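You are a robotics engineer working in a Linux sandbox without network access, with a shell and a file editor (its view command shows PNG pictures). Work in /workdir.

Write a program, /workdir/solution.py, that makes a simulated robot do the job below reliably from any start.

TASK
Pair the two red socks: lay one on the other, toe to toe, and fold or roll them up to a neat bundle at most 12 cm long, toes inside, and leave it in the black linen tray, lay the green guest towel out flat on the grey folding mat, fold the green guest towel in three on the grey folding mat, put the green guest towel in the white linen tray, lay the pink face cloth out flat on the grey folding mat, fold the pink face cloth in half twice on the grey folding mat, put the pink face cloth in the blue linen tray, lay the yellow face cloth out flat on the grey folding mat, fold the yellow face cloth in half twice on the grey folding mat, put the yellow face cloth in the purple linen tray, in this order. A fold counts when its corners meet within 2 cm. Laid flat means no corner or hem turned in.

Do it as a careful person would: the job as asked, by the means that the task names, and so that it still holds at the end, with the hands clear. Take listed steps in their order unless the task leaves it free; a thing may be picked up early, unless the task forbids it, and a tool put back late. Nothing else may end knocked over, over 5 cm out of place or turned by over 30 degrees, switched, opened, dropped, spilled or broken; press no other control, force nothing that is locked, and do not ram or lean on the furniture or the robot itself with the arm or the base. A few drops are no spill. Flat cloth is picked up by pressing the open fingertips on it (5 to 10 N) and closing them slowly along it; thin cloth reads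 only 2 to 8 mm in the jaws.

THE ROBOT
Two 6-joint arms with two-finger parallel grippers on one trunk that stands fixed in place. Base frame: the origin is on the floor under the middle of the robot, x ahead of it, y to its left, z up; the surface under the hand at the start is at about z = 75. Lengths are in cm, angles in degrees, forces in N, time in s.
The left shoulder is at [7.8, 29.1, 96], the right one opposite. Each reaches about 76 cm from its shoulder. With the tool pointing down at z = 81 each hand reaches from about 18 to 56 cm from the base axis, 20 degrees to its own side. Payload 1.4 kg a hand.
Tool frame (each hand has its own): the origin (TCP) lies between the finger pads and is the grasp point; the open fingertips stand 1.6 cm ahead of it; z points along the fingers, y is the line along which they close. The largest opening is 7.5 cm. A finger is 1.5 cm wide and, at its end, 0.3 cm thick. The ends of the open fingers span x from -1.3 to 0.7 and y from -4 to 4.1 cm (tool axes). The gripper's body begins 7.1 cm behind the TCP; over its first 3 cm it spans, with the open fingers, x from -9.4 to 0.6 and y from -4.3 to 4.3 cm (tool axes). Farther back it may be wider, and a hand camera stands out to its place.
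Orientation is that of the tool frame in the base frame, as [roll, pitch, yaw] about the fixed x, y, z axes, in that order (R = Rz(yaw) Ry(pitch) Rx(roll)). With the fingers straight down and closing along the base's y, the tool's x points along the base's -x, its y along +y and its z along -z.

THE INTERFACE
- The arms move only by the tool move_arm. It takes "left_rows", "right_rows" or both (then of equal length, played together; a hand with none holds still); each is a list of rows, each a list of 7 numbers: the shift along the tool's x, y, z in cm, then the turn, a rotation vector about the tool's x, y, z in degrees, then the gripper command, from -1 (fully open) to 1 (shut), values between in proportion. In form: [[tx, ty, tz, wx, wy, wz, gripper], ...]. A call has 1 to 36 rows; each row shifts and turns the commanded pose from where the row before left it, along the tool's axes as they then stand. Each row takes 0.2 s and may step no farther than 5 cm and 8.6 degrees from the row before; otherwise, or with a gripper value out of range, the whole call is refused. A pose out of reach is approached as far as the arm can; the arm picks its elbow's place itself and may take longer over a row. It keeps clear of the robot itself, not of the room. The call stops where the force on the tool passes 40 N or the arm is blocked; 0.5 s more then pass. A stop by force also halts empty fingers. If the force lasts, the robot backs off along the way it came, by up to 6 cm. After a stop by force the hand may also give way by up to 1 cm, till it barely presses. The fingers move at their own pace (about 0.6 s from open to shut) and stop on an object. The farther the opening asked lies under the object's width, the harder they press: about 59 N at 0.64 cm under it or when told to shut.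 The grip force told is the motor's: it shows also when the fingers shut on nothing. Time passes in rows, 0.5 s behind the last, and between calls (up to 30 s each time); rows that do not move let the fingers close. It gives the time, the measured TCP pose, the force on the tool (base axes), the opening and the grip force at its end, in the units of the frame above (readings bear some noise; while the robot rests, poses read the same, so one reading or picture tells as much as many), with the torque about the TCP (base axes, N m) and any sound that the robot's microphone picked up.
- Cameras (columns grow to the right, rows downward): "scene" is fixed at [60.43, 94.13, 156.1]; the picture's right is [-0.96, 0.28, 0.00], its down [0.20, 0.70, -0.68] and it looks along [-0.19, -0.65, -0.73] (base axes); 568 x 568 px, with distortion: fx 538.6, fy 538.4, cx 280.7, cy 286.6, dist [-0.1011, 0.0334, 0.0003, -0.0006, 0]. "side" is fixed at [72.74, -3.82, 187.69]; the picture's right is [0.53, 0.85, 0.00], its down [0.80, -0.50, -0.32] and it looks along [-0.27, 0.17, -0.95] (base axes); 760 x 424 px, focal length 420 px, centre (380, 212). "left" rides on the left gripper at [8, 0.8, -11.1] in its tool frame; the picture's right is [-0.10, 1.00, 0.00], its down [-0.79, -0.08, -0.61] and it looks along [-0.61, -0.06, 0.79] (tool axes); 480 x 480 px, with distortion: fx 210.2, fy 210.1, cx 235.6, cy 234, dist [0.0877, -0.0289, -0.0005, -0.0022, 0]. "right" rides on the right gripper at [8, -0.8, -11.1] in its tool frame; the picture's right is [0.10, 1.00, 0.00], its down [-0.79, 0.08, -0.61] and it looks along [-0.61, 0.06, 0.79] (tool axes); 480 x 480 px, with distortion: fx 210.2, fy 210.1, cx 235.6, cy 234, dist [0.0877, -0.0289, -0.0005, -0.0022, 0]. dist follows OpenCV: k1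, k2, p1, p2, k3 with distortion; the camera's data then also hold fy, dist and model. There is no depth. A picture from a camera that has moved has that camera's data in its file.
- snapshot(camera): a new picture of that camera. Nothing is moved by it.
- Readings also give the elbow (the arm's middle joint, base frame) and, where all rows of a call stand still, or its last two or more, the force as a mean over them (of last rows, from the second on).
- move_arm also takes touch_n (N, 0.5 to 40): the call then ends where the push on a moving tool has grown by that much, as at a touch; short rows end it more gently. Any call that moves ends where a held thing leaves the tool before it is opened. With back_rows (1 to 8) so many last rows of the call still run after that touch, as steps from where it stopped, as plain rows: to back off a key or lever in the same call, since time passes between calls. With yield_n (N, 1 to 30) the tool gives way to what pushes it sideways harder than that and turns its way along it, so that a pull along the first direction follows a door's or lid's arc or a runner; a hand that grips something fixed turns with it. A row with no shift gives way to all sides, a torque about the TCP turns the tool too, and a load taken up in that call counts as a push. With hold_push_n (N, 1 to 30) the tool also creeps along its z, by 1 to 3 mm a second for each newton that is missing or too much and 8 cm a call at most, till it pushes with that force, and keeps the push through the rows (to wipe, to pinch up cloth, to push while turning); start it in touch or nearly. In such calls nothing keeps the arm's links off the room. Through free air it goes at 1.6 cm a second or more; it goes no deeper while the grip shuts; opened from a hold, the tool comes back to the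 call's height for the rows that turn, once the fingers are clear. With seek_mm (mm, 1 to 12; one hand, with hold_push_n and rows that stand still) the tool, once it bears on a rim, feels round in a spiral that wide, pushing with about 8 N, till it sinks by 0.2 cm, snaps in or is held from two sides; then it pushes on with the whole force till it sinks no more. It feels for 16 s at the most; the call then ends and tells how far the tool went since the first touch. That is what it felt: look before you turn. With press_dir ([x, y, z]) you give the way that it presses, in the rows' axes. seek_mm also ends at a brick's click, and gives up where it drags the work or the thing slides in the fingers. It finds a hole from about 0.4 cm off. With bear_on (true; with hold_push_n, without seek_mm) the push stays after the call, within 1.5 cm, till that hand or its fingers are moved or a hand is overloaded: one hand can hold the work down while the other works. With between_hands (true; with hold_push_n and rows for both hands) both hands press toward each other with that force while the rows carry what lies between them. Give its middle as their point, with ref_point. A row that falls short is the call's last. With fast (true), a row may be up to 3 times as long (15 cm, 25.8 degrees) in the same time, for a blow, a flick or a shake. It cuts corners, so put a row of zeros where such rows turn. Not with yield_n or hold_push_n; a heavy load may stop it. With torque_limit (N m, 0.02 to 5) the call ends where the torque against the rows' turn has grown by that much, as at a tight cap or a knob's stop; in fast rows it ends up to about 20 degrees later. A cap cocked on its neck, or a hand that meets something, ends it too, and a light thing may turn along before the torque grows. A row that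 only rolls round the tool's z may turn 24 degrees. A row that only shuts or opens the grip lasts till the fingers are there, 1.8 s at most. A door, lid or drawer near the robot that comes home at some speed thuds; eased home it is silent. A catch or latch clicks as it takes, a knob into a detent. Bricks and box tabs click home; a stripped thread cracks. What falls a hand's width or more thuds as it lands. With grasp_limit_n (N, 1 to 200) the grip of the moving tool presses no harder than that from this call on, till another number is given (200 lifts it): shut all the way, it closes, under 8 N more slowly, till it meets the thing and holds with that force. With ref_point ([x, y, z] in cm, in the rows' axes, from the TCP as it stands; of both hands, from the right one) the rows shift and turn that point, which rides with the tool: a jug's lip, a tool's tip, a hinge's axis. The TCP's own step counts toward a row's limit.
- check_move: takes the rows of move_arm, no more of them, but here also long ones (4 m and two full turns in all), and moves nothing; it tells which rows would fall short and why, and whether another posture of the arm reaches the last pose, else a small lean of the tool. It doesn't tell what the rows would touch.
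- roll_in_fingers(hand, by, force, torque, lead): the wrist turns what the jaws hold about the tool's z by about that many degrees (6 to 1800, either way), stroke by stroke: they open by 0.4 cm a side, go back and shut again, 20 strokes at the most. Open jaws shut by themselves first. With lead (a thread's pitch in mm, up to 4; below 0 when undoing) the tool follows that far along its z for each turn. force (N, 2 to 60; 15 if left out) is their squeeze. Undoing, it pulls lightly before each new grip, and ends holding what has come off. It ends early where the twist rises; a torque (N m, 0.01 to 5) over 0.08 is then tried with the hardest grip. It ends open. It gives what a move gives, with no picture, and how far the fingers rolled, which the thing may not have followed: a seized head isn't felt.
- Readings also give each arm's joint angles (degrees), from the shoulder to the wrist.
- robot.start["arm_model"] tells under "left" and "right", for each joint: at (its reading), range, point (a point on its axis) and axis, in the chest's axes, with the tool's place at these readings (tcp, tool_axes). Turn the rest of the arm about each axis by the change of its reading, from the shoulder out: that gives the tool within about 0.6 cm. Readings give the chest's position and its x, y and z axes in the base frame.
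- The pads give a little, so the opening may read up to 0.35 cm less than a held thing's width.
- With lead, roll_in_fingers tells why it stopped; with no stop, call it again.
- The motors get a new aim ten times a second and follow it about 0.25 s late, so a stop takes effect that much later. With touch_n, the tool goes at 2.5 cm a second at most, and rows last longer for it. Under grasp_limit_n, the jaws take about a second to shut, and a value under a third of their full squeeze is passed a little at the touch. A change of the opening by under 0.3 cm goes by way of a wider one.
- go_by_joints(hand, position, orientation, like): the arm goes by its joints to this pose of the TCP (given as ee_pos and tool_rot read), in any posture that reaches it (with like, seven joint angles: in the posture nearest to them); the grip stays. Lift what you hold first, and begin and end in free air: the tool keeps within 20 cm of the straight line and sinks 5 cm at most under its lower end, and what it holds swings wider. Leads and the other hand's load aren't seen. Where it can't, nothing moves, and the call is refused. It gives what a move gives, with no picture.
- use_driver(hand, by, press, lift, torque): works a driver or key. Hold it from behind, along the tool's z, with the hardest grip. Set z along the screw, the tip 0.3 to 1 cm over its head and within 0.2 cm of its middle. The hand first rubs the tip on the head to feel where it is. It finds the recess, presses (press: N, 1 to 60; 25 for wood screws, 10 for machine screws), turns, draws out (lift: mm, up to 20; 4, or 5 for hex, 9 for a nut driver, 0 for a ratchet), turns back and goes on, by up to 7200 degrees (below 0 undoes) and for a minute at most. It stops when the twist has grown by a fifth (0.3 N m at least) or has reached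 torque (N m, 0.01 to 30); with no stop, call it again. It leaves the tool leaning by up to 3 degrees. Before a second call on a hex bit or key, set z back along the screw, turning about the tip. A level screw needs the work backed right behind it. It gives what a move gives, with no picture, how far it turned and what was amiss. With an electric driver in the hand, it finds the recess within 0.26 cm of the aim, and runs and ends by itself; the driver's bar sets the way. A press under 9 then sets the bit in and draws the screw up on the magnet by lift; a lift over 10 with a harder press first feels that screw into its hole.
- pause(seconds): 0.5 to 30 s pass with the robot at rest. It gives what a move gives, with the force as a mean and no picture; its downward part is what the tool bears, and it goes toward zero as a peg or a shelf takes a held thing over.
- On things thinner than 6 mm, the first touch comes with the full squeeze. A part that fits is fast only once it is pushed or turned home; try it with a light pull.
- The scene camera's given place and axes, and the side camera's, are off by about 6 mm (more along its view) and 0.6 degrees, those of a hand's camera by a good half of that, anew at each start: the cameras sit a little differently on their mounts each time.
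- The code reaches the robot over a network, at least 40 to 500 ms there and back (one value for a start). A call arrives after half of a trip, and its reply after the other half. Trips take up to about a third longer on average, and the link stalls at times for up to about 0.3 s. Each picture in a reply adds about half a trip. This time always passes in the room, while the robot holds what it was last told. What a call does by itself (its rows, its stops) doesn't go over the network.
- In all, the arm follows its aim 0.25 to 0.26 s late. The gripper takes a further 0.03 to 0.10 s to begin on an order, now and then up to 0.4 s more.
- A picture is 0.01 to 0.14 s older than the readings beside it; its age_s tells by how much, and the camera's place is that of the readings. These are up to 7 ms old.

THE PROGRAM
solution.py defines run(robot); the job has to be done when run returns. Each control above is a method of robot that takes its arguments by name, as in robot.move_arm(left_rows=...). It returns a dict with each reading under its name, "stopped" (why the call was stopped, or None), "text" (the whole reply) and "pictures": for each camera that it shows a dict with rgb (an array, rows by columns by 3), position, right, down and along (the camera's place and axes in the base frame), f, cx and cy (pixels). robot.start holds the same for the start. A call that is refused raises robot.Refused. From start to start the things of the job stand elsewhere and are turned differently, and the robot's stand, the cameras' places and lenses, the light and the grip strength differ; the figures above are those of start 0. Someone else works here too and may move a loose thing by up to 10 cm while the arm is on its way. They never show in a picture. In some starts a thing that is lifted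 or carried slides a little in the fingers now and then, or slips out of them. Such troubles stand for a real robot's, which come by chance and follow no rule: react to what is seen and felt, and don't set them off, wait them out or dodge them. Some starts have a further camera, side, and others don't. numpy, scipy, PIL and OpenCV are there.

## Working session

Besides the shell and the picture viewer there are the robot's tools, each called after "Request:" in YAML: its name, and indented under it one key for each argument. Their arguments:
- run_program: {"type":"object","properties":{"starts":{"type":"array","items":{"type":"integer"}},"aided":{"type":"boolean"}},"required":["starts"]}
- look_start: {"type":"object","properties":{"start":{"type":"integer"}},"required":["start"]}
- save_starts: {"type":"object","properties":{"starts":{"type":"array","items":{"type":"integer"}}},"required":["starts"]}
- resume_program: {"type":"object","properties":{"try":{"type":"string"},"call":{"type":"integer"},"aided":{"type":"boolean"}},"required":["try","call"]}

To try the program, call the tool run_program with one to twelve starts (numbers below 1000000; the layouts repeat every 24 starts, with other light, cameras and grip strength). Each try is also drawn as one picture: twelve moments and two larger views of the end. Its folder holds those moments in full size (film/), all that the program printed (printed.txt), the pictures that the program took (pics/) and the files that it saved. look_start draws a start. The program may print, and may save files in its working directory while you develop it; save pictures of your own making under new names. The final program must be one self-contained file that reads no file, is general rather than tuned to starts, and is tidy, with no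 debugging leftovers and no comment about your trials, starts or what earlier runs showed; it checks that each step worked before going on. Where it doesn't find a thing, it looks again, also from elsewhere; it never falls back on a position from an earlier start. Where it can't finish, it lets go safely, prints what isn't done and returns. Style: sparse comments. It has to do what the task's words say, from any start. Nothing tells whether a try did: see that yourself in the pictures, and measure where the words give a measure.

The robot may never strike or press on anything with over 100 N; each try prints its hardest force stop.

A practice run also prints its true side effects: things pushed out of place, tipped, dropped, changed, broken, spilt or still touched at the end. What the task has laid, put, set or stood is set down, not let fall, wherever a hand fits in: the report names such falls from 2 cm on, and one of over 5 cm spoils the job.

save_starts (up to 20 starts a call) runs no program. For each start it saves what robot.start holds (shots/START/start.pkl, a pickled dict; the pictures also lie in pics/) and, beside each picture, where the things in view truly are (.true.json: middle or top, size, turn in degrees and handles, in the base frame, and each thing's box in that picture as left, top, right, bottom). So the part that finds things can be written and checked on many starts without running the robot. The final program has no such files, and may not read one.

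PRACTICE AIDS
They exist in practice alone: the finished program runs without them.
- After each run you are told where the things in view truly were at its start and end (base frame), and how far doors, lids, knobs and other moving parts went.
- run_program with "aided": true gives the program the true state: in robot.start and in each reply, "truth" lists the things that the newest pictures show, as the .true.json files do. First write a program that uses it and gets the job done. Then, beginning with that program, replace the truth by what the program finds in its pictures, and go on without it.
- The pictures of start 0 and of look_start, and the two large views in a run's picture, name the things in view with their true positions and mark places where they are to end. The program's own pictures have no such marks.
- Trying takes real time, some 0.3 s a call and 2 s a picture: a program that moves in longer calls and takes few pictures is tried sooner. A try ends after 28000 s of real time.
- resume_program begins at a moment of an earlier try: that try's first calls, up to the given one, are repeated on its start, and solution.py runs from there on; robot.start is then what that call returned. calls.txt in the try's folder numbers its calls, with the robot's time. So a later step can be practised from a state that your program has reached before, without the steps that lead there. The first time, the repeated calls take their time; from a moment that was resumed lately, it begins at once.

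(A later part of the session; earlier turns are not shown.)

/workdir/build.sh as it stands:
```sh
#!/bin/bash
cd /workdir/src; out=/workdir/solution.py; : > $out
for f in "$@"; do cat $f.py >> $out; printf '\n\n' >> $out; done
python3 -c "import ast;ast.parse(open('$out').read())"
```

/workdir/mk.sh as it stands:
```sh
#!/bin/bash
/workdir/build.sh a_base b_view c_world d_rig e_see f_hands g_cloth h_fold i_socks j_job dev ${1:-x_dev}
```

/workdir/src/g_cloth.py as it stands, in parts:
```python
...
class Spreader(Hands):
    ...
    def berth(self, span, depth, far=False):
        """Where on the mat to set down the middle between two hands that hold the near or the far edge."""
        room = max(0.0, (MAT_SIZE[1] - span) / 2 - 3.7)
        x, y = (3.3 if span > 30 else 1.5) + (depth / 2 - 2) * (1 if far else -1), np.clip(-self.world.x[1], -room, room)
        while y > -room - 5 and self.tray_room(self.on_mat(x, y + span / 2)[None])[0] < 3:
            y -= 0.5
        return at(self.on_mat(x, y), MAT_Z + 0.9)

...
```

```bash
cd /workdir; grep -A40 "JOB green" /tmp/dry_start1/say.txt | grep -v "close\|down\|shut" | cut -c1-200 | head -24; tail -12 /tmp/dry_start1/say.txt | cut -c1-200
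```

```text
[#163 268/11] JOB green guest towel
[#166 271/12] NOTE flat None [17.5,8.9,18.8,9.1] misfit 7.47 off 21.82 err None 0.22 83.0 [[60.5,17.4,75.6],[68.3,11.6,75.6],[52.3,-0.5,75.6],[63.3,16.9,75.6]]
[#166 271/12]    cand [(0.99,1.1),(0.98,0.5),(0.17,0.5),(0.77,0.4)]
[#166 271/12] hold left [61.5,14.9] 115.02 9.98 right [54.5,2.8] 239.51 5.49
[#173 285/13] taut 43.88 0.3 0.3
[#179 295/13] NOTE flat None [38.8,24.9,38.6,24.9] misfit 0.32 off 0.71 err None 0.22 83.0 [[50.1,16.5,75.6],[24.9,17.0,75.6],[24.2,-22.3,75.6],[49.4,-22.8,75.6]]
[#179 295/13]    cand [(0.98,0.5),(0.87,0.6),(0.98,0.2),(0.99,0.2)]
[#179 295/13] hold left [27.0,14.7] 135.0 -10.0 right [26.2,-19.7] 234.99 10.01
[#186 307/14] taut 43.88 0.3 0.3
[#192 317/14] NOTE flat None [24.9,38.5,24.6,38.6] misfit 0.24 off 0.85 err None 0.22 83.0 [[49.9,16.6,75.6],[24.7,16.9,75.6],[24.4,-22.4,75.6],[49.5,-22.7,75.6]]
[#192 317/14]    cand [(0.98,0.4),(0.98,0.8),(0.98,0.4),(0.99,0.3)]
[#192 317/14] hold left [26.8,14.4] 125.0 -10.0 right [26.6,-19.9] 235.0 10.0
[#199 329/15] taut 43.88 0.3 0.3
[#205 339/15] NOTE flat None [38.6,24.8,38.3,24.9] misfit 0.19 off 0.96 err None 0.22 83.0 [[50.0,16.6,75.6],[24.8,16.9,75.6],[24.3,-22.4,75.6],[49.5,-22.7,75.6]]
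[#205 339/15]    cand [(0.98,0.6),(0.98,0.8),(0.98,0.4),(0.99,0.1)]
[#205 339/16] hold left [26.8,14.6] 135.0 -10.0 right [26.4,-19.7] 225.0 10.0
[#212 351/16] taut 43.88 0.3 0.3
[#218 361/17] NOTE flat None [24.8,38.6,24.8,38.6] misfit 0.27 off 0.7 err None 0.22 83.0 [[49.6,16.8,75.6],[24.4,16.7,75.6],[24.6,-22.6,75.6],[49.8,-22.5,75.6]]
[#218 361/17]    cand [(0.98,0.6),(0.98,0.5),(0.98,0.4),(0.99,0.2)]
[#218 361/17] hold left [26.6,14.4] 125.0 -10.0 right [26.8,-19.9] 235.0 10.0
[#225 373/17] taut 43.88 0.3 0.3
[#427 730/34] close right [0.1,-0.3] 0.0 yaw/lean 31.26 5.0
[#428 731/34] down [22.5,21.7,75.5] [0.6,-0.2,0.5] [43.8,-15.8,75.5] [-0.1,0.7,-0.4]
[#429 733/34] shut [22.5,21.7,75.5] [0.6,-0.2,0.5] 0.3 0.0 [43.8,-15.8,75.5] [-0.1,0.7,-0.4] 0.3 0.0
[#431 739/34] taut 43.88 0.3 0.3
[#433 744/34] FAILED Traceback (most recent call last):
  File "<string>",line 1743,in run
  File "<string>",line 1742,in <lambda>
  File "<string>",line 1451,in do_linen
  File "<string>",line 1230,in lay_out
Failed: the green guest towel won't lie flat

[#436 750/34] END
```

```bash
cd /workdir; sed -i 's/while y > -room - 5 and self.tray_room/while y > -room - max(2.3, span \/ 2 - 16) and self.tray_room/' src/g_cloth.py; ./mk.sh; export OMP_NUM_THREADS=1 OPENBLAS_NUM_THREADS=1
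for p in "1 10"; do for s in $p; do python3 tools/fake.py $s > /tmp/f$s.txt 2>&1 & done; wait; done
for s in 1 10; do echo "== $s: $(grep -c slack /tmp/f$s.txt) $(grep -E 'PLAN|DONE|FAIL|END|ABORT|Error' /tmp/f$s.txt | sed -E 's/^\[[^]]*\] //; s/\{.*//; s/PLAN //; s/ (guest|face) .*//; s/\[.(l|r)[a-z]*.(,.(l|r)[a-z]*.)?\]/\1\3/' | tr '\n' ';' | cut -c1-700)"; done; cp -r src src_009
```

```text
== 1: 0 DONE socks;half 0.72 rl [1.0,0.0] ;quarter 0.04 r [0.0,-1.0] ;stow 0.07 l [0.1,-1.0] ;DONE pink;half 0.51 rl [1.0,-0.0] ;quarter 0.04 r [0.0,-1.0] ;stow 0.55 l [0.0,1.0] ;DONE yellow;part 1.97 lr [-0.0,-1.0] ;swing 1.89 lr [-1.0,0.0] ;third 1.11 rl [1.0,0.1] ;stow 1.83 l [1.0,0.1] ;DONE green;END;
== 10: 0 DONE socks;half 0.75 rl [1.0,-0.0] ;quarter 0.04 r [0.0,-1.0] ;stow 0.06 l [-0.1,-1.0] ;DONE pink;half 0.74 rl [1.0,-0.0] ;quarter 0.05 r [-0.0,-1.0] ;stow 0.05 l [-0.0,1.0] ;DONE yellow;part 1.79 lr [-0.1,1.0] ;swing 1.96 lr [-1.0,0.0] ;third 1.14 rl [1.0,-0.1] ;stow 1.4 l [1.0,0.0] ;DONE green;END;
```

Request:
run_program:
  starts: [48,49,50,51,52,53,57,58,59,60,65,67]
  aided: true

```text
start 48: the program ran to its end; ended at 340 s after 257 calls; force stops 30, the hardest at 40 N; side effects: wash green is still touched; picture: runs/009_start48/film.png
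truly, at the start (base frame, cm): linen sock top [71.2, 40.1, 75.4], turned 102.0 degrees; red sock middle [26.3, 3.8, 75.7], its own corners (two of the hem, then the upper outer ends) [[18.8, -8.7, 75.8], [32.4, 1.3, 75.8], [29.8, 18.6, 75.8], [24.3, 17.4, 76.0]], the middle of its top edge [25.0, 1.2, 75.4], 100% lying open; red sock middle [43.6, 9.7, 75.7], its own corners (two of the hem, then the upper outer ends) [[37.6, -3.5, 75.8], [50.0, 7.9, 75.8], [45.6, 24.8, 75.8], [40.2, 23.1, 76.0]], the middle of its top edge [42.7, 7.0, 75.4], 100% lying open; green guest towel middle [63.0, 19.0, 77.6], its own corners [[64.6, 26.9, 75.3], [71.3, 18.8, 75.7], [54.6, 8.6, 75.4], [66.5, 24.7, 80.6]], 22% lying open; grey folding mat top [34.0, 7.2, 75.3], turned 90.0 degrees; linen towel top [33.0, 38.7, 75.4], turned -90.0 degrees; pink face cloth middle [30.8, -25.2, 77.0], its own corners [[24.7, -19.0, 76.2], [28.1, -26.4, 75.3], [23.2, -33.8, 75.7], [28.0, -17.8, 75.8]], 31% lying open; linen pink top [26.0, 57.1, 75.4], turned -94.0 degrees; yellow face cloth middle [63.2, -6.9, 76.8], its own corners [[72.9, -8.3, 77.5], [67.7, -13.6, 75.3], [55.5, -17.0, 77.1], [69.3, -1.5, 75.3]], 31% lying open; linen yellow top [44.0, 56.4, 75.4], turned -90.0 degrees; white linen tray middle [33.0, 38.7, 76.5], turned -90.0 degrees; blue linen tray middle [26.0, 57.1, 76.5], turned -94.0 degrees; purple linen tray middle [44.0, 56.4, 76.5], turned -90.0 degrees
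truly, at the end (base frame, cm): linen sock top [71.2, 40.1, 75.4], turned 102.0 degrees; red sock middle [21.9, 2.9, 78.3], its own corners (two of the hem, then the upper outer ends) [[19.1, -7.4, 84.1], [25.4, -0.2, 75.4], [27.5, 16.3, 75.4], [23.0, 16.3, 75.8]], the middle of its top edge [19.7, 0.4, 78.5], 69% lying open; red sock middle [27.7, 13.0, 76.5], its own corners (two of the hem, then the upper outer ends) [[30.8, 18.9, 78.5], [29.6, 6.1, 75.4], [29.5, 20.4, 75.5], [24.9, 20.5, 76.0]], the middle of its top edge [25.5, 9.3, 77.4], 56% lying open; green guest towel middle [38.3, 10.9, 77.0], its own corners [[48.8, 23.3, 77.3], [36.1, 13.8, 75.6], [33.0, 4.2, 75.6], [31.2, 7.4, 75.6]], 34% lying open; grey folding mat top [34.0, 7.2, 75.3], turned 90.0 degrees; linen towel top [33.0, 38.7, 75.4], turned -90.0 degrees; pink face cloth middle [30.8, -25.2, 77.0], its own corners [[24.7, -19.0, 76.2], [28.1, -26.4, 75.3], [23.2, -33.8, 75.7], [28.0, -17.8, 75.8]], 31% lying open; linen pink top [26.0, 57.1, 75.4], turned -94.0 degrees; yellow face cloth middle [63.2, -6.9, 76.8], its own corners [[72.9, -8.3, 77.5], [67.7, -13.6, 75.3], [55.5, -17.0, 77.1], [69.3, -1.5, 75.3]], 31% lying open; linen yellow top [44.0, 56.4, 75.4], turned -90.0 degrees; white linen tray middle [33.0, 38.7, 76.5], turned -90.0 degrees; black linen tray middle [71.2, 40.1, 76.5], turned 102.0 degrees; purple linen tray middle [44.0, 56.4, 76.5], turned -90.0 degrees; blue linen tray middle [26.0, 57.1, 76.5], turned -94.0 degrees

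start 49: the program ran to its end; ended at 523 s after 290 calls; force stops 32, the hardest at 43 N; side effects: wash yellow is still touched; wash sock0 is still touched; wash sock1 is still touched; picture: runs/009_start49/film.png
truly, at the start (base frame, cm): linen sock top [70.8, 32.0, 75.4], turned -168.0 degrees; red sock middle [25.7, -1.5, 75.7], its own corners (two of the hem, then the upper outer ends) [[19.5, -14.6, 75.8], [32.0, -3.4, 75.8], [27.8, 13.6, 75.8], [22.4, 11.9, 76.0]], the middle of its top edge [24.7, -4.2, 75.4], 100% lying open; red sock middle [42.1, 5.1, 75.7], its own corners (two of the hem, then the upper outer ends) [[35.1, -7.7, 75.8], [48.3, 2.8, 75.8], [45.1, 20.0, 75.8], [39.6, 18.6, 76.0]], the middle of its top edge [40.9, 2.5, 75.4], 100% lying open; green guest towel middle [60.0, 10.7, 77.8], its own corners [[60.6, 17.4, 75.3], [68.4, 11.6, 75.8], [52.4, -0.5, 75.4], [63.4, 16.9, 80.5]], 22% lying open; grey folding mat top [34.0, 2.2, 75.3], turned 90.0 degrees; linen towel top [32.3, 33.0, 75.4], turned -88.0 degrees; pink face cloth middle [38.4, -30.9, 77.1], its own corners [[31.6, -25.2, 76.1], [35.1, -32.7, 75.3], [32.4, -38.1, 80.0], [35.8, -23.2, 76.5]], 26% lying open; linen pink top [24.3, 53.9, 75.4], turned -87.0 degrees; yellow face cloth middle [60.1, -23.4, 76.6], its own corners [[68.0, -17.3, 76.1], [67.1, -27.6, 75.3], [61.1, -35.6, 75.3], [62.2, -13.3, 75.3]], 35% lying open; linen yellow top [44.0, 51.4, 75.4], turned -90.0 degrees; white linen tray middle [32.3, 33.0, 76.5], turned -88.0 degrees
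truly, at the end (base frame, cm): linen sock top [71.0, 32.1, 75.4], turned -169.0 degrees; red sock middle [29.8, -12.1, 76.1], its own corners (two of the hem, then the upper outer ends) [[33.5, -8.2, 75.4], [30.3, -11.1, 77.1], [35.7, -12.6, 75.9], [31.6, -12.3, 75.4]], the middle of its top edge [26.5, -11.8, 75.4], 40% lying open; red sock middle [41.6, 0.2, 76.5], its own corners (two of the hem, then the upper outer ends) [[41.0, 1.2, 76.9], [40.2, 0.3, 76.1], [40.6, 5.3, 76.6], [41.4, 1.8, 77.2]], the middle of its top edge [42.0, -3.5, 77.8], 28% lying open; green guest towel middle [60.0, 10.7, 77.8], its own corners [[60.6, 17.4, 75.3], [68.4, 11.6, 75.8], [52.4, -0.5, 75.4], [63.4, 16.8, 80.5]], 22% lying open; grey folding mat top [34.0, 2.2, 75.3], turned 90.0 degrees; linen towel top [32.3, 33.0, 75.4], turned -88.0 degrees; pink face cloth middle [46.7, 9.0, 76.9], its own corners [[46.0, 2.4, 75.6], [44.3, 9.2, 75.6], [38.2, 18.3, 76.1], [52.9, 12.4, 75.7]], 43% lying open; linen pink top [24.3, 53.9, 75.4], turned -87.0 degrees; yellow face cloth middle [30.0, 1.7, 76.1], its own corners [[40.4, 2.8, 77.6], [26.8, -10.9, 77.8], [28.6, -9.8, 76.4], [39.9, 11.0, 77.0]], 53% lying open; linen yellow top [44.0, 51.4, 75.4], turned -90.0 degrees; white linen tray middle [32.3, 33.0, 76.5], turned -88.0 degrees; black linen tray middle [71.0, 32.1, 76.5], turned -169.0 degrees
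truly, parts that move: light switch rocker turns from -7 (shut) to 7 (open) degrees: -7 at the start, -7 to -7 on the way, -7 at the end

start 50: the program ran to its end; ended at 1126 s after 528 calls; force stops 0; side effects: none; picture: runs/009_start50/film.png
truly, at the start (base frame, cm): linen sock top [67.1, 10.3, 75.4], turned 88.0 degrees; red sock middle [27.5, -12.9, 75.7], its own corners (two of the hem, then the upper outer ends) [[19.4, -25.0, 75.8], [33.5, -15.7, 75.8], [31.9, 1.7, 75.8], [26.3, 0.8, 76.0]], the middle of its top edge [26.2, -15.4, 75.4], 100% lying open; red sock middle [43.4, -18.2, 75.7], its own corners (two of the hem, then the upper outer ends) [[37.3, -31.5, 75.8], [49.8, -20.1, 75.8], [45.4, -3.1, 75.9], [40.0, -4.9, 76.0]], the middle of its top edge [42.5, -20.9, 75.4], 100% lying open; green guest towel middle [61.5, -11.6, 77.9], its own corners [[62.5, -4.4, 75.3], [69.8, -11.3, 75.8], [54.2, -22.7, 75.4], [65.0, -6.0, 80.0]], 21% lying open; grey folding mat top [34.0, -17.8, 75.3], turned 90.0 degrees; linen towel top [33.0, 13.7, 75.4], turned -90.0 degrees; pink face cloth middle [41.8, -49.9, 77.0], its own corners [[34.7, -44.4, 76.1], [39.0, -52.0, 75.3], [37.7, -60.7, 75.3], [37.8, -42.9, 76.4]], 30% lying open; linen pink top [26.0, 31.4, 75.4], turned -90.0 degrees; yellow face cloth middle [59.5, -39.8, 76.9], its own corners [[67.6, -33.6, 77.5], [67.4, -42.6, 76.5], [61.3, -52.6, 76.8], [58.9, -31.2, 75.3]], 32% lying open; linen yellow top [45.2, 31.9, 75.4], turned -87.0 degrees; white linen tray middle [33.0, 13.7, 76.5], turned -90.0 degrees; blue linen tray middle [26.0, 31.4, 76.5], turned -90.0 degrees; purple linen tray middle [45.2, 31.9, 76.5], turned -87.0 degrees
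truly, at the end (base frame, cm): linen sock top [67.1, 10.3, 75.4], turned 88.0 degrees; red sock middle [66.9, 9.6, 77.0], its own corners (two of the hem, then the upper outer ends) [[66.1, 13.0, 76.2], [66.7, 12.9, 79.7], [62.9, 12.4, 75.6], [61.4, 7.2, 76.0]], the middle of its top edge [64.4, 7.6, 76.9], 35% lying open; red sock middle [67.2, 10.1, 76.9], its own corners (two of the hem, then the upper outer ends) [[65.3, 14.7, 75.5], [65.8, 13.2, 79.0], [62.4, 12.9, 75.8], [61.4, 8.1, 77.0]], the middle of its top edge [66.8, 7.9, 77.2], 39% lying open; green guest towel middle [34.0, -11.7, 75.8], its own corners [[33.9, -25.0, 76.4], [34.9, -0.1, 77.3], [49.1, 1.1, 75.6], [49.2, -24.5, 76.5]], 69% lying open; grey folding mat top [34.0, -17.8, 75.3], turned 90.0 degrees; linen towel top [32.8, 14.2, 75.4], turned -91.0 degrees; pink face cloth middle [41.8, -49.9, 77.0], its own corners [[34.6, -44.5, 76.0], [39.0, -52.0, 75.3], [37.7, -60.7, 75.2], [38.1, -42.6, 75.8]], 31% lying open; linen pink top [26.0, 31.4, 75.4], turned -90.0 degrees; yellow face cloth middle [45.4, 32.2, 76.7], its own corners [[38.1, 35.3, 76.0], [40.2, 38.6, 75.7], [40.3, 39.0, 76.3], [39.8, 37.6, 77.1]], 29% lying open; linen yellow top [45.3, 31.9, 75.4], turned -87.0 degrees; black linen tray middle [67.1, 10.3, 76.5], turned 88.0 degrees; white linen tray middle [32.8, 14.2, 76.5], turned -91.0 degrees; purple linen tray middle [45.3, 31.9, 76.5], turned -87.0 degrees; blue linen tray middle [26.0, 31.4, 76.5], turned -90.0 degrees
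truly, parts that move: brown carton back bottom flap turns from 90 (shut) to 0 (open) degrees: 0 at the start, 0 to 0 on the way, 0 at the end; light switch rocker turns from -7 (shut) to 7 (open) degrees: -7 at the start, -7 to -7 on the way, -7 at the end

start 51: the program ran to its end; ended at 719 s after 346 calls; force stops 0; side effects: wash green is still touched; picture: runs/009_start51/film.png
truly, at the start (base frame, cm): linen sock top [63.9, 17.2, 75.4], turned 68.0 degrees; red sock middle [28.0, -18.3, 75.7], its own corners (two of the hem, then the upper outer ends) [[22.1, -31.5, 75.8], [34.4, -20.1, 75.8], [29.9, -3.1, 75.8], [24.5, -4.9, 76.0]], the middle of its top edge [27.1, -21.0, 75.4], 100% lying open; red sock middle [43.4, -18.3, 75.7], its own corners (two of the hem, then the upper outer ends) [[37.3, -31.5, 75.8], [49.8, -20.1, 75.8], [45.4, -3.2, 75.9], [40.0, -4.9, 76.0]], the middle of its top edge [42.5, -21.0, 75.4], 100% lying open; green guest towel middle [64.3, -11.5, 77.7], its own corners [[64.8, -4.9, 75.3], [72.6, -11.2, 75.8], [56.6, -21.9, 75.4], [67.5, -5.0, 80.3]], 21% lying open; grey folding mat top [34.0, -17.8, 75.3], turned 90.0 degrees; linen towel top [33.0, 13.7, 75.4], turned -90.0 degrees; pink face cloth middle [32.3, -50.9, 76.9], its own corners [[25.0, -45.8, 76.0], [29.5, -53.2, 75.3], [28.8, -61.4, 75.5], [29.0, -41.9, 76.3]], 29% lying open; linen pink top [26.0, 31.4, 75.4], turned -90.0 degrees; yellow face cloth middle [59.5, -42.9, 76.9], its own corners [[66.6, -35.5, 75.3], [67.0, -45.0, 75.5], [62.6, -55.1, 76.6], [58.3, -34.1, 75.3]], 34% lying open; linen yellow top [44.0, 31.4, 75.4], turned -90.0 degrees; white linen tray middle [33.0, 13.7, 76.5], turned -90.0 degrees; blue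 linen tray middle [26.0, 31.4, 76.5], turned -90.0 degrees; purple linen tray middle [44.0, 31.4, 76.5], turned -90.0 degrees
truly, at the end (base frame, cm): linen sock top [63.9, 17.2, 75.4], turned 68.0 degrees; red sock middle [34.2, -24.4, 76.1], its own corners (two of the hem, then the upper outer ends) [[42.6, -21.3, 75.4], [38.1, -22.1, 77.0], [23.3, -20.4, 75.6], [23.6, -23.2, 75.5]], the middle of its top edge [36.8, -28.2, 75.9], 67% lying open; red sock middle [47.3, -6.9, 76.7], its own corners (two of the hem, then the upper outer ends) [[48.4, -3.9, 78.7], [48.8, -12.7, 77.3], [41.6, -4.5, 75.4], [46.7, -4.7, 75.8]], the middle of its top edge [46.9, -10.1, 75.4], 39% lying open; green guest towel middle [53.6, -18.6, 89.4], its own corners [[57.1, -38.5, 79.1], [51.7, -34.3, 102.0], [52.2, -0.2, 100.7], [54.8, -0.6, 77.7]], 24% lying open; grey folding mat top [34.0, -17.8, 75.3], turned 90.0 degrees; linen towel top [32.2, 15.3, 75.4], turned -93.0 degrees; pink face cloth middle [33.2, -39.5, 76.4], its own corners [[41.1, -31.8, 75.6], [45.8, -42.7, 75.3], [39.6, -44.2, 77.6], [29.6, -44.5, 75.3]], 40% lying open; linen pink top [26.0, 32.1, 75.4], turned -93.0 degrees; yellow face cloth middle [58.9, -42.7, 76.6], its own corners [[66.5, -35.0, 75.3], [67.0, -44.9, 75.4], [62.3, -55.5, 77.0], [56.4, -33.1, 75.3]], 38% lying open; linen yellow top [44.0, 31.5, 75.4], turned -90.0 degrees; black linen tray middle [63.9, 17.2, 76.5], turned 68.0 degrees; light switch rocker middle [83.5, -30.0, 119.3], turned to -7.0 degrees (shut -7.0, open 7.0); white linen tray middle [32.2, 15.3, 76.5], turned -93.0 degrees; purple linen tray middle [44.0, 31.5, 76.5], turned -90.0 degrees
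truly, parts that move: brown carton back bottom flap turns from 90 (shut) to 0 (open) degrees: 0 at the start, 0 to 0 on the way, 0 at the end; light switch rocker turns from -7 (shut) to 7 (open) degrees: -7 at the start, -7 to -7 on the way, -7 at the end

start 52: the program ran to its end; ended at 1070 s after 545 calls; force stops 2, the hardest at 40 N; side effects: none; picture: runs/009_start52/film.png
truly, at the start (base frame, cm): linen sock top [70.8, 25.8, 75.4], turned -108.0 degrees; red sock middle [26.4, -6.8, 75.7], its own corners (two of the hem, then the upper outer ends) [[18.1, -18.8, 75.8], [32.3, -9.8, 75.8], [31.0, 7.7, 75.8], [25.4, 6.9, 76.0]], the middle of its top edge [25.0, -9.3, 75.4], 100% lying open; red sock middle [43.8, -9.3, 75.7], its own corners (two of the hem, then the upper outer ends) [[38.0, -22.7, 75.8], [50.2, -11.1, 75.8], [45.6, 5.8, 75.8], [40.2, 3.9, 76.0]], the middle of its top edge [42.9, -12.1, 75.4], 100% lying open; green guest towel middle [59.7, 0.3, 77.1], its own corners [[61.8, 6.8, 75.3], [69.2, 0.6, 75.7], [52.6, -10.5, 75.4], [47.9, 8.1, 75.6]], 31% lying open; grey folding mat top [34.0, -7.8, 75.3], turned 90.0 degrees; linen towel top [33.0, 23.7, 75.4], turned -90.0 degrees; pink face cloth middle [39.0, -41.2, 76.9], its own corners [[33.2, -33.4, 75.9], [36.5, -42.2, 75.3], [32.9, -51.6, 75.1], [38.4, -31.3, 75.4]], 33% lying open; linen pink top [26.0, 41.4, 75.4], turned -90.0 degrees; yellow face cloth middle [57.6, -28.4, 76.8], its own corners [[66.7, -23.6, 75.5], [63.3, -33.6, 75.3], [57.1, -40.6, 75.3], [59.4, -19.1, 75.3]], 33% lying open; linen yellow top [43.8, 41.6, 75.4], turned -91.0 degrees; white linen tray middle [33.0, 23.7, 76.5], turned -90.0 degrees; blue linen tray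 middle [26.0, 41.4, 76.5], turned -90.0 degrees; purple linen tray middle [43.8, 41.6, 76.5], turned -91.0 degrees
truly, at the end (base frame, cm): linen sock top [70.8, 25.8, 75.4], turned -108.0 degrees; red sock middle [70.8, 24.8, 77.2], its own corners (two of the hem, then the upper outer ends) [[66.8, 26.1, 76.9], [68.7, 27.8, 80.2], [67.0, 26.0, 75.5], [67.6, 20.7, 76.1]], the middle of its top edge [69.5, 22.6, 76.7], 30% lying open; red sock middle [70.5, 25.7, 77.0], its own corners (two of the hem, then the upper outer ends) [[66.0, 26.9, 76.3], [67.5, 28.3, 79.0], [66.5, 26.2, 75.6], [67.1, 22.1, 76.9]], the middle of its top edge [72.2, 24.0, 77.9], 32% lying open; green guest towel middle [59.7, 0.3, 77.0], its own corners [[61.8, 6.8, 75.3], [69.2, 0.6, 75.7], [52.6, -10.9, 75.4], [48.4, 8.3, 75.6]], 32% lying open; grey folding mat top [34.0, -7.8, 75.3], turned 90.0 degrees; linen towel top [32.7, 24.2, 75.4], turned -91.0 degrees; pink face cloth middle [26.6, 41.1, 76.8], its own corners [[21.3, 46.2, 75.8], [21.9, 47.1, 76.7], [22.7, 48.6, 77.2], [20.8, 46.2, 78.3]], 29% lying open; linen pink top [25.9, 41.3, 75.4], turned -90.0 degrees; yellow face cloth middle [36.4, 0.9, 75.6], its own corners [[25.2, -11.7, 77.0], [23.8, 11.7, 76.9], [48.0, 14.0, 76.5], [49.1, -10.4, 75.6]], 100% lying open; linen yellow top [43.8, 41.5, 75.4], turned -91.0 degrees; white linen tray middle [32.7, 24.2, 76.5], turned -91.0 degrees; black linen tray middle [70.8, 25.8, 76.5], turned -108.0 degrees; purple linen tray middle [43.8, 41.5, 76.5], turned -91.0 degrees; blue linen tray middle [25.9, 41.3, 76.5], turned -90.0 degrees
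truly, parts that move: light switch rocker turns from -7 (shut) to 7 (open) degrees: -7 at the start, -7 to -7 on the way, -7 at the end

start 53: the program ran to its end; ended at 1074 s after 551 calls; force stops 0; side effects: wash pink is still touched; picture: runs/009_start53/film.png
truly, at the start (base frame, cm): linen sock top [65.7, 47.6, 75.4], turned 157.0 degrees; red sock middle [26.6, 19.4, 75.7], its own corners (two of the hem, then the upper outer ends) [[18.6, 7.2, 75.8], [32.6, 16.6, 75.8], [30.8, 34.0, 75.8], [25.2, 33.0, 76.0]], the middle of its top edge [25.3, 16.8, 75.4], 100% lying open; red sock middle [42.3, 18.8, 75.7], its own corners (two of the hem, then the upper outer ends) [[36.2, 5.6, 75.8], [48.7, 17.0, 75.8], [44.3, 33.9, 75.8], [38.9, 32.2, 76.0]], the middle of its top edge [41.3, 16.1, 75.4], 100% lying open; green guest towel middle [60.9, 28.8, 77.1], its own corners [[61.9, 36.7, 75.3], [70.2, 30.3, 75.7], [55.8, 18.3, 75.4], [48.7, 35.5, 75.7]], 31% lying open; grey folding mat top [34.0, 17.2, 75.3], turned 90.0 degrees; linen towel top [33.0, 48.7, 75.4], turned -90.0 degrees; pink face cloth middle [38.6, -16.1, 77.2], its own corners [[32.7, -8.4, 76.1], [35.3, -17.4, 75.3], [43.8, -20.0, 78.8], [37.5, -6.0, 75.3]], 26% lying open; linen pink top [25.1, 66.9, 75.4], turned -93.0 degrees; yellow face cloth middle [56.9, -5.2, 76.9], its own corners [[66.5, -2.8, 77.2], [63.9, -9.9, 75.7], [54.1, -17.8, 76.0], [58.6, 2.9, 75.5]], 31% lying open; linen yellow top [44.0, 66.4, 75.4], turned -90.0 degrees; white linen tray middle [33.0, 48.7, 76.5], turned -90.0 degrees; blue linen tray middle [25.1, 66.9, 76.5], turned -93.0 degrees; purple linen tray middle [44.0, 66.4, 76.5], turned -90.0 degrees
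truly, at the end (base frame, cm): linen sock top [65.7, 47.6, 75.4], turned 157.0 degrees; red sock middle [65.8, 46.1, 77.3], its own corners (two of the hem, then the upper outer ends) [[64.4, 47.4, 76.9], [62.9, 49.0, 77.9], [62.0, 48.1, 75.6], [63.2, 42.5, 75.8]], the middle of its top edge [63.5, 42.5, 78.0], 32% lying open; red sock middle [65.7, 46.9, 77.1], its own corners (two of the hem, then the upper outer ends) [[62.6, 48.7, 76.2], [61.8, 49.7, 77.0], [61.5, 47.3, 75.9], [62.8, 42.8, 76.5]], the middle of its top edge [65.2, 44.8, 77.6], 31% lying open; green guest towel middle [33.1, 49.0, 76.4], its own corners [[45.4, 43.5, 78.5], [20.4, 42.7, 77.1], [19.7, 50.7, 76.4], [44.8, 52.3, 77.3]], 37% lying open; grey folding mat top [34.0, 17.2, 75.3], turned 90.0 degrees; linen towel top [33.0, 48.7, 75.4], turned -90.0 degrees; pink face cloth middle [30.6, 13.8, 76.5], its own corners [[25.1, 19.4, 76.5], [25.9, 19.8, 76.8], [25.1, 18.0, 77.4], [24.1, 19.5, 75.9]], 27% lying open; linen pink top [24.9, 66.9, 75.4], turned -93.0 degrees; yellow face cloth middle [43.4, 66.2, 77.0], its own corners [[38.1, 71.3, 76.3], [38.9, 72.5, 76.0], [36.7, 70.1, 76.8], [40.5, 69.1, 75.6]], 26% lying open; linen yellow top [44.0, 66.4, 75.4], turned -90.0 degrees; white linen tray middle [33.0, 48.7, 76.5], turned -90.0 degrees

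start 57: the program ran to its end; ended at 1107 s after 577 calls; force stops 0; side effects: wash yellow is still touched; picture: runs/009_start57/film.png
truly, at the start (base frame, cm): linen sock top [65.2, 23.1, 75.4], turned -129.0 degrees; red sock middle [27.1, -4.6, 75.7], its own corners (two of the hem, then the upper outer ends) [[19.4, -16.9, 75.8], [33.2, -7.3, 75.8], [31.1, 10.1, 75.8], [25.5, 9.0, 76.0]], the middle of its top edge [25.8, -7.2, 75.4], 100% lying open; red sock middle [43.8, -6.8, 75.7], its own corners (two of the hem, then the upper outer ends) [[38.0, -20.2, 75.8], [50.2, -8.6, 75.8], [45.5, 8.3, 75.8], [40.1, 6.4, 76.0]], the middle of its top edge [42.9, -9.6, 75.4], 100% lying open; green guest towel middle [59.7, 0.8, 77.0], its own corners [[64.9, 10.5, 75.3], [69.6, 0.4, 75.6], [52.5, -7.5, 75.4], [48.7, 9.9, 75.6]], 33% lying open; grey folding mat top [34.0, -7.8, 75.3], turned 90.0 degrees; linen towel top [33.0, 23.7, 75.4], turned -90.0 degrees; pink face cloth middle [40.2, -39.7, 77.0], its own corners [[32.8, -34.2, 76.1], [37.2, -41.6, 75.3], [37.8, -51.3, 75.2], [36.0, -32.6, 76.5]], 29% lying open; linen pink top [26.0, 41.4, 75.4], turned -90.0 degrees; yellow face cloth middle [61.9, -25.9, 76.9], its own corners [[71.4, -22.3, 77.6], [69.4, -31.3, 75.3], [55.9, -37.2, 75.3], [65.7, -20.5, 75.9]], 35% lying open; linen yellow top [44.0, 41.4, 75.4], turned -90.0 degrees; white linen tray middle [33.0, 23.7, 76.5], turned -90.0 degrees
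truly, at the end (base frame, cm): linen sock top [65.2, 23.1, 75.4], turned -129.0 degrees; red sock middle [64.6, 22.9, 77.1], its own corners (two of the hem, then the upper outer ends) [[66.1, 22.6, 77.1], [64.7, 26.5, 76.5], [60.2, 25.0, 75.6], [60.2, 20.5, 75.6]], the middle of its top edge [62.0, 21.1, 78.8], 35% lying open; red sock middle [64.8, 22.4, 77.1], its own corners (two of the hem, then the upper outer ends) [[62.2, 24.6, 76.3], [62.7, 26.2, 77.5], [60.7, 23.7, 76.1], [60.6, 19.1, 76.1]], the middle of its top edge [64.1, 20.8, 77.5], 33% lying open; green guest towel middle [32.1, 23.9, 76.3], its own corners [[19.8, 30.2, 76.7], [43.7, 30.3, 78.2], [45.3, 21.0, 76.5], [20.0, 18.4, 76.3]], 35% lying open; grey folding mat top [34.0, -7.8, 75.3], turned 90.0 degrees; linen towel top [32.4, 25.0, 75.4], turned -92.0 degrees; pink face cloth middle [26.1, 42.1, 76.7], its own corners [[19.2, 45.5, 76.4], [20.5, 46.8, 75.8], [21.5, 48.7, 75.7], [21.5, 49.1, 76.0]], 29% lying open; linen pink top [26.0, 41.7, 75.4], turned -91.0 degrees; yellow face cloth middle [51.0, -3.8, 95.2], its own corners [[50.2, -18.8, 100.8], [56.3, -4.5, 86.0], [49.6, 10.2, 101.8], [51.4, -3.0, 84.6]], 26% lying open; linen yellow top [44.0, 41.4, 75.4], turned -90.0 degrees; black linen tray middle [65.2, 23.1, 76.5], turned -129.0 degrees; white linen tray middle [32.4, 25.0, 76.5], turned -92.0 degrees; light switch rocker middle [83.5, -20.0, 119.3], turned to -7.0 degrees (shut -7.0, open 7.0); purple linen tray middle [44.0, 41.4, 76.5], turned -90.0 degrees
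truly, parts that move: light switch rocker turns from -7 (shut) to 7 (open) degrees: -7 at the start, -7 to -7 on the way, -7 at the end

start 58: the program ran to its end; ended at 862 s after 465 calls; force stops 3, the hardest at 51 N; side effects: wash yellow is still touched; picture: runs/009_start58/film.png
truly, at the start (base frame, cm): linen sock top [68.3, 40.1, 75.4], turned -150.0 degrees; red sock middle [28.4, 4.6, 75.7], its own corners (two of the hem, then the upper outer ends) [[21.3, -8.2, 75.8], [34.5, 2.2, 75.8], [31.6, 19.4, 75.8], [26.0, 18.1, 76.0]], the middle of its top edge [27.2, 1.9, 75.4], 100% lying open; red sock middle [43.4, 1.7, 75.7], its own corners (two of the hem, then the upper outer ends) [[37.3, -11.5, 75.8], [49.8, -0.1, 75.8], [45.4, 16.8, 75.9], [40.0, 15.1, 76.0]], the middle of its top edge [42.5, -1.0, 75.4], 100% lying open; green guest towel middle [63.1, 10.9, 77.0], its own corners [[68.0, 19.6, 75.3], [72.8, 9.4, 75.8], [54.8, 3.1, 75.4], [52.6, 20.2, 75.3]], 33% lying open; grey folding mat top [34.0, 2.2, 75.3], turned 90.0 degrees; linen towel top [33.0, 33.7, 75.4], turned -90.0 degrees; pink face cloth middle [33.1, -30.9, 77.1], its own corners [[25.9, -24.8, 76.2], [29.5, -32.3, 75.3], [30.2, -43.0, 76.3], [29.3, -23.8, 76.9]], 28% lying open; linen pink top [24.0, 55.0, 75.4], turned -92.0 degrees; yellow face cloth middle [59.9, -18.0, 76.9], its own corners [[69.4, -17.6, 77.1], [65.0, -24.5, 76.4], [54.9, -29.8, 76.3], [63.8, -10.3, 75.3]], 30% lying open; linen yellow top [45.0, 51.6, 75.4], turned -89.0 degrees; white linen tray middle [33.0, 33.7, 76.5], turned -90.0 degrees; purple linen tray middle [45.0, 51.6, 76.5], turned -89.0 degrees; blue linen tray middle [24.0, 55.0, 76.5], turned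 -92.0 degrees
truly, at the end (base frame, cm): linen sock top [68.6, 39.1, 75.4], turned -149.0 degrees; red sock middle [33.1, -14.8, 76.6], its own corners (two of the hem, then the upper outer ends) [[40.9, -12.5, 75.5], [30.5, -17.6, 75.4], [34.7, -19.6, 75.5], [36.8, -17.0, 78.3]], the middle of its top edge [32.8, -14.3, 76.8], 46% lying open; red sock middle [26.2, 11.4, 75.9], its own corners (two of the hem, then the upper outer ends) [[31.7, 11.5, 76.1], [19.8, 6.4, 75.5], [35.6, 13.1, 75.7], [32.5, 17.0, 75.4]], the middle of its top edge [20.4, 13.1, 76.4], 61% lying open; green guest towel middle [63.1, 10.8, 77.0], its own corners [[68.0, 19.6, 75.3], [72.8, 9.4, 75.8], [54.8, 3.1, 75.4], [52.6, 20.3, 75.3]], 33% lying open; grey folding mat top [34.0, 2.2, 75.3], turned 90.0 degrees; linen towel top [33.5, 37.8, 75.4], turned -90.0 degrees; pink face cloth middle [40.2, 15.8, 78.0], its own corners [[44.0, 24.0, 77.7], [26.9, 21.5, 77.3], [49.0, 22.8, 78.3], [49.2, 7.7, 75.6]], 42% lying open; linen pink top [38.3, 24.0, 77.4], turned 174.0 degrees; yellow face cloth middle [49.0, 0.8, 90.4], its own corners [[53.8, 13.1, 82.4], [50.2, -9.7, 78.8], [50.5, -10.6, 101.2], [50.9, 10.1, 95.0]], 28% lying open; linen yellow top [45.3, 54.3, 75.4], turned -90.0 degrees; blue linen tray middle [38.3, 23.8, 78.5], turned 174.0 degrees; light switch rocker middle [83.5, -10.0, 119.3], turned to -7.0 degrees (shut -7.0, open 7.0); white linen tray middle [33.5, 37.8, 76.5], turned -90.0 degrees; black linen tray middle [68.6, 39.1, 76.5], turned -149.0 degrees
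truly, parts that move: light switch rocker turns from -7 (shut) to 7 (open) degrees: -7 at the start, -7 to -7 on the way, -7 at the end

start 59: the program ran to its end; ended at 788 s after 423 calls; force stops 0; side effects: wash green is still touched; picture: runs/009_start59/film.png
truly, at the start (base frame, cm): linen sock top [68.9, 47.3, 75.4], turned -20.0 degrees; red sock middle [26.4, 4.6, 75.7], its own corners (two of the hem, then the upper outer ends) [[17.9, -7.3, 75.8], [32.3, 1.5, 75.8], [31.2, 19.0, 75.8], [25.5, 18.3, 76.0]], the middle of its top edge [25.0, 2.1, 75.4], 100% lying open; red sock middle [42.9, 3.6, 75.7], its own corners (two of the hem, then the upper outer ends) [[37.0, -9.8, 75.8], [49.3, 1.8, 75.8], [44.7, 18.7, 75.8], [39.3, 16.9, 76.0]], the middle of its top edge [42.0, 0.8, 75.4], 100% lying open; green guest towel middle [62.3, 17.3, 77.8], its own corners [[62.7, 25.3, 75.3], [70.4, 18.2, 75.8], [54.9, 6.0, 75.4], [65.6, 23.1, 80.4]], 21% lying open; grey folding mat top [34.0, 7.2, 75.3], turned 90.0 degrees; linen towel top [33.0, 38.7, 75.4], turned -90.0 degrees; pink face cloth middle [37.0, -26.8, 77.0], its own corners [[29.4, -21.9, 76.3], [33.9, -29.0, 75.3], [33.7, -37.7, 75.1], [33.2, -18.3, 76.6]], 29% lying open; linen pink top [26.0, 56.4, 75.4], turned -90.0 degrees; yellow face cloth middle [64.2, -10.2, 76.8], its own corners [[72.4, -4.4, 76.4], [71.8, -13.0, 76.5], [66.9, -22.4, 76.1], [63.5, -1.6, 75.3]], 31% lying open; linen yellow top [44.5, 56.7, 75.4], turned -91.0 degrees; white linen tray middle [33.0, 38.7, 76.5], turned -90.0 degrees
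truly, at the end (base frame, cm): linen sock top [69.0, 47.3, 75.4], turned -20.0 degrees; red sock middle [33.2, 12.9, 76.3], its own corners (two of the hem, then the upper outer ends) [[33.4, 11.2, 75.9], [29.4, 16.3, 75.5], [36.3, 2.1, 76.0], [31.7, 3.6, 76.2]], the middle of its top edge [33.3, 18.7, 76.3], 47% lying open; red sock middle [29.9, 10.5, 76.2], its own corners (two of the hem, then the upper outer ends) [[30.6, 9.1, 76.9], [31.1, 5.9, 75.5], [27.2, 8.0, 75.8], [26.9, 12.8, 75.4]], the middle of its top edge [28.4, 12.5, 76.0], 49% lying open; green guest towel middle [54.6, 7.8, 89.0], its own corners [[52.1, -10.7, 100.9], [58.3, -10.2, 77.9], [51.0, 27.7, 78.9], [53.1, 25.2, 101.1]], 27% lying open; grey folding mat top [34.0, 7.2, 75.3], turned 90.0 degrees; linen towel top [32.6, 39.6, 75.4], turned -91.0 degrees; pink face cloth middle [37.0, -26.8, 76.9], its own corners [[29.4, -22.0, 76.2], [33.9, -29.0, 75.3], [33.7, -37.6, 75.1], [33.2, -18.0, 76.0]], 30% lying open; linen pink top [26.0, 56.5, 75.4], turned -90.0 degrees; yellow face cloth middle [44.7, 56.4, 76.8], its own corners [[41.2, 63.3, 76.7], [40.2, 63.5, 76.1], [40.0, 62.6, 75.7], [39.3, 62.2, 77.0]], 26% lying open; linen yellow top [44.5, 56.7, 75.4], turned -91.0 degrees; light switch rocker middle [83.5, -5.0, 119.3], turned to -7.0 degrees (shut -7.0, open 7.0); white linen tray middle [32.6, 39.6, 76.5], turned -91.0 degrees; black linen tray middle [69.0, 47.3, 76.5], turned -20.0 degrees; purple linen tray middle [44.5, 56.7, 76.5], turned -91.0 degrees
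truly, parts that move: light switch rocker turns from -7 (shut) to 7 (open) degrees: -7 at the start, -7 to -7 on the way, -7 at the end

start 60: the program ran to its end; ended at 213 s after 114 calls; force stops 22, the hardest at 127 N; side effects: wash sock0 is still touched; picture: runs/009_start60/film.png
truly, at the start (base frame, cm): linen sock top [66.9, 57.2, 75.4], turned -135.0 degrees; red sock middle [27.5, 13.7, 75.7], its own corners (two of the hem, then the upper outer ends) [[21.7, 0.3, 75.8], [33.9, 11.9, 75.8], [29.2, 28.8, 75.8], [23.8, 26.9, 76.0]], the middle of its top edge [26.6, 11.0, 75.4], 100% lying open; red sock middle [43.4, 11.8, 75.7], its own corners (two of the hem, then the upper outer ends) [[37.3, -1.5, 75.8], [49.8, 9.9, 75.8], [45.4, 26.9, 75.9], [40.0, 25.1, 76.0]], the middle of its top edge [42.5, 9.1, 75.4], 100% lying open; green guest towel middle [62.0, 19.7, 77.0], its own corners [[61.1, 28.0, 75.3], [71.0, 23.5, 75.9], [57.5, 8.1, 75.4], [48.2, 23.3, 76.9]], 33% lying open; grey folding mat top [34.0, 12.2, 75.3], turned 90.0 degrees; linen towel top [33.0, 43.7, 75.4], turned -90.0 degrees; pink face cloth middle [34.8, -20.5, 77.1], its own corners [[26.2, -17.2, 76.7], [31.3, -22.8, 75.3], [36.9, -18.7, 79.5], [30.2, -11.5, 76.4]], 24% lying open; linen pink top [26.0, 61.4, 75.4], turned -90.0 degrees; yellow face cloth middle [58.6, -10.7, 76.8], its own corners [[67.3, -5.6, 76.9], [65.8, -14.2, 75.3], [58.1, -23.1, 75.5], [61.1, -1.5, 75.3]], 34% lying open; linen yellow top [44.0, 61.4, 75.4], turned -90.0 degrees; white linen tray middle [33.0, 43.7, 76.5], turned -90.0 degrees; blue linen tray middle [26.0, 61.4, 76.5], turned -90.0 degrees; purple linen tray middle [44.0, 61.4, 76.5], turned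 -90.0 degrees
truly, at the end (base frame, cm): linen sock top [66.8, 60.6, 75.4], turned -104.0 degrees; red sock middle [62.7, 55.2, 77.5], its own corners (two of the hem, then the upper outer ends) [[59.4, 56.3, 77.3], [61.3, 56.9, 79.1], [60.4, 56.3, 75.6], [63.0, 51.9, 75.3]], the middle of its top edge [63.4, 52.4, 78.1], 38% lying open; red sock middle [62.6, 55.1, 76.9], its own corners (two of the hem, then the upper outer ends) [[59.0, 54.8, 76.7], [60.2, 55.3, 80.6], [59.6, 55.4, 75.6], [62.6, 51.5, 75.9]], the middle of its top edge [62.2, 52.5, 76.6], 29% lying open; green guest towel middle [62.0, 19.7, 77.0], its own corners [[61.1, 28.0, 75.3], [71.0, 23.5, 75.9], [57.5, 8.1, 75.4], [48.2, 23.3, 76.9]], 33% lying open; grey folding mat top [34.0, 12.2, 75.3], turned 90.0 degrees; linen towel top [33.0, 43.7, 75.4], turned -90.0 degrees; pink face cloth middle [34.8, -20.5, 77.1], its own corners [[26.2, -17.2, 76.7], [31.3, -22.8, 75.3], [36.9, -18.7, 79.5], [30.2, -11.5, 76.4]], 24% lying open; linen pink top [26.0, 61.4, 75.4], turned -90.0 degrees; yellow face cloth middle [58.6, -10.7, 76.8], its own corners [[67.3, -5.6, 76.9], [65.8, -14.2, 75.3], [58.1, -23.1, 75.5], [61.1, -1.5, 75.3]], 34% lying open; linen yellow top [44.0, 61.4, 75.4], turned -90.0 degrees; black linen tray middle [66.8, 60.6, 76.5], turned -104.0 degrees; purple linen tray middle [44.0, 61.4, 76.5], turned -90.0 degrees; label feeder middle [40.1, 78.0, 78.7], turned -90.0 degrees; white linen tray middle [33.0, 43.7, 76.5], turned -90.0 degrees; address label middle [37.5, 78.0, 82.5], turned -90.0 degrees; blue linen tray middle [26.0, 61.4, 76.5], turned -90.0 degrees

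start 65: the program ran to its end; ended at 199 s after 124 calls; force stops 33, the hardest at 234 N; side effects: none; picture: runs/009_start65/film.png
truly, at the start (base frame, cm): linen sock top [67.5, 3.3, 75.4], turned -131.0 degrees; red sock middle [26.9, -27.9, 75.7], its own corners (two of the hem, then the upper outer ends) [[18.6, -39.9, 75.8], [32.8, -30.9, 75.8], [31.5, -13.4, 75.8], [25.9, -14.2, 76.0]], the middle of its top edge [25.5, -30.4, 75.4], 100% lying open; red sock middle [43.8, -26.8, 75.7], its own corners (two of the hem, then the upper outer ends) [[37.1, -39.7, 75.9], [50.0, -28.9, 75.9], [46.2, -11.8, 75.9], [40.8, -13.4, 76.0]], the middle of its top edge [42.7, -29.5, 75.4], 100% lying open; green guest towel middle [61.5, -21.6, 77.9], its own corners [[62.5, -14.4, 75.3], [69.8, -21.3, 75.8], [54.2, -32.8, 75.4], [65.0, -16.0, 80.0]], 21% lying open; grey folding mat top [34.0, -27.8, 75.3], turned 90.0 degrees; linen towel top [33.0, 3.7, 75.4], turned -90.0 degrees; pink face cloth middle [34.3, -59.9, 77.0], its own corners [[27.6, -53.7, 76.0], [31.1, -61.5, 75.3], [30.6, -71.0, 75.4], [30.6, -52.2, 76.8]], 29% lying open; linen pink top [26.0, 21.4, 75.4], turned -90.0 degrees; yellow face cloth middle [60.6, -47.1, 76.9], its own corners [[70.2, -43.7, 77.5], [67.9, -52.5, 75.3], [54.5, -58.5, 75.3], [64.3, -41.7, 76.0]], 35% lying open; linen yellow top [45.0, 21.8, 75.4], turned -91.0 degrees; address label middle [37.5, 38.0, 82.5], turned -90.0 degrees; label feeder middle [40.1, 38.0, 78.7], turned -90.0 degrees; blue linen tray middle [26.0, 21.4, 76.5], turned -90.0 degrees; purple linen tray middle [45.0, 21.8, 76.5], turned -91.0 degrees; red tape gun middle [35.4, 52.9, 77.9], turned 2.0 degrees; white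 linen tray middle [33.0, 3.7, 76.5], turned -90.0 degrees
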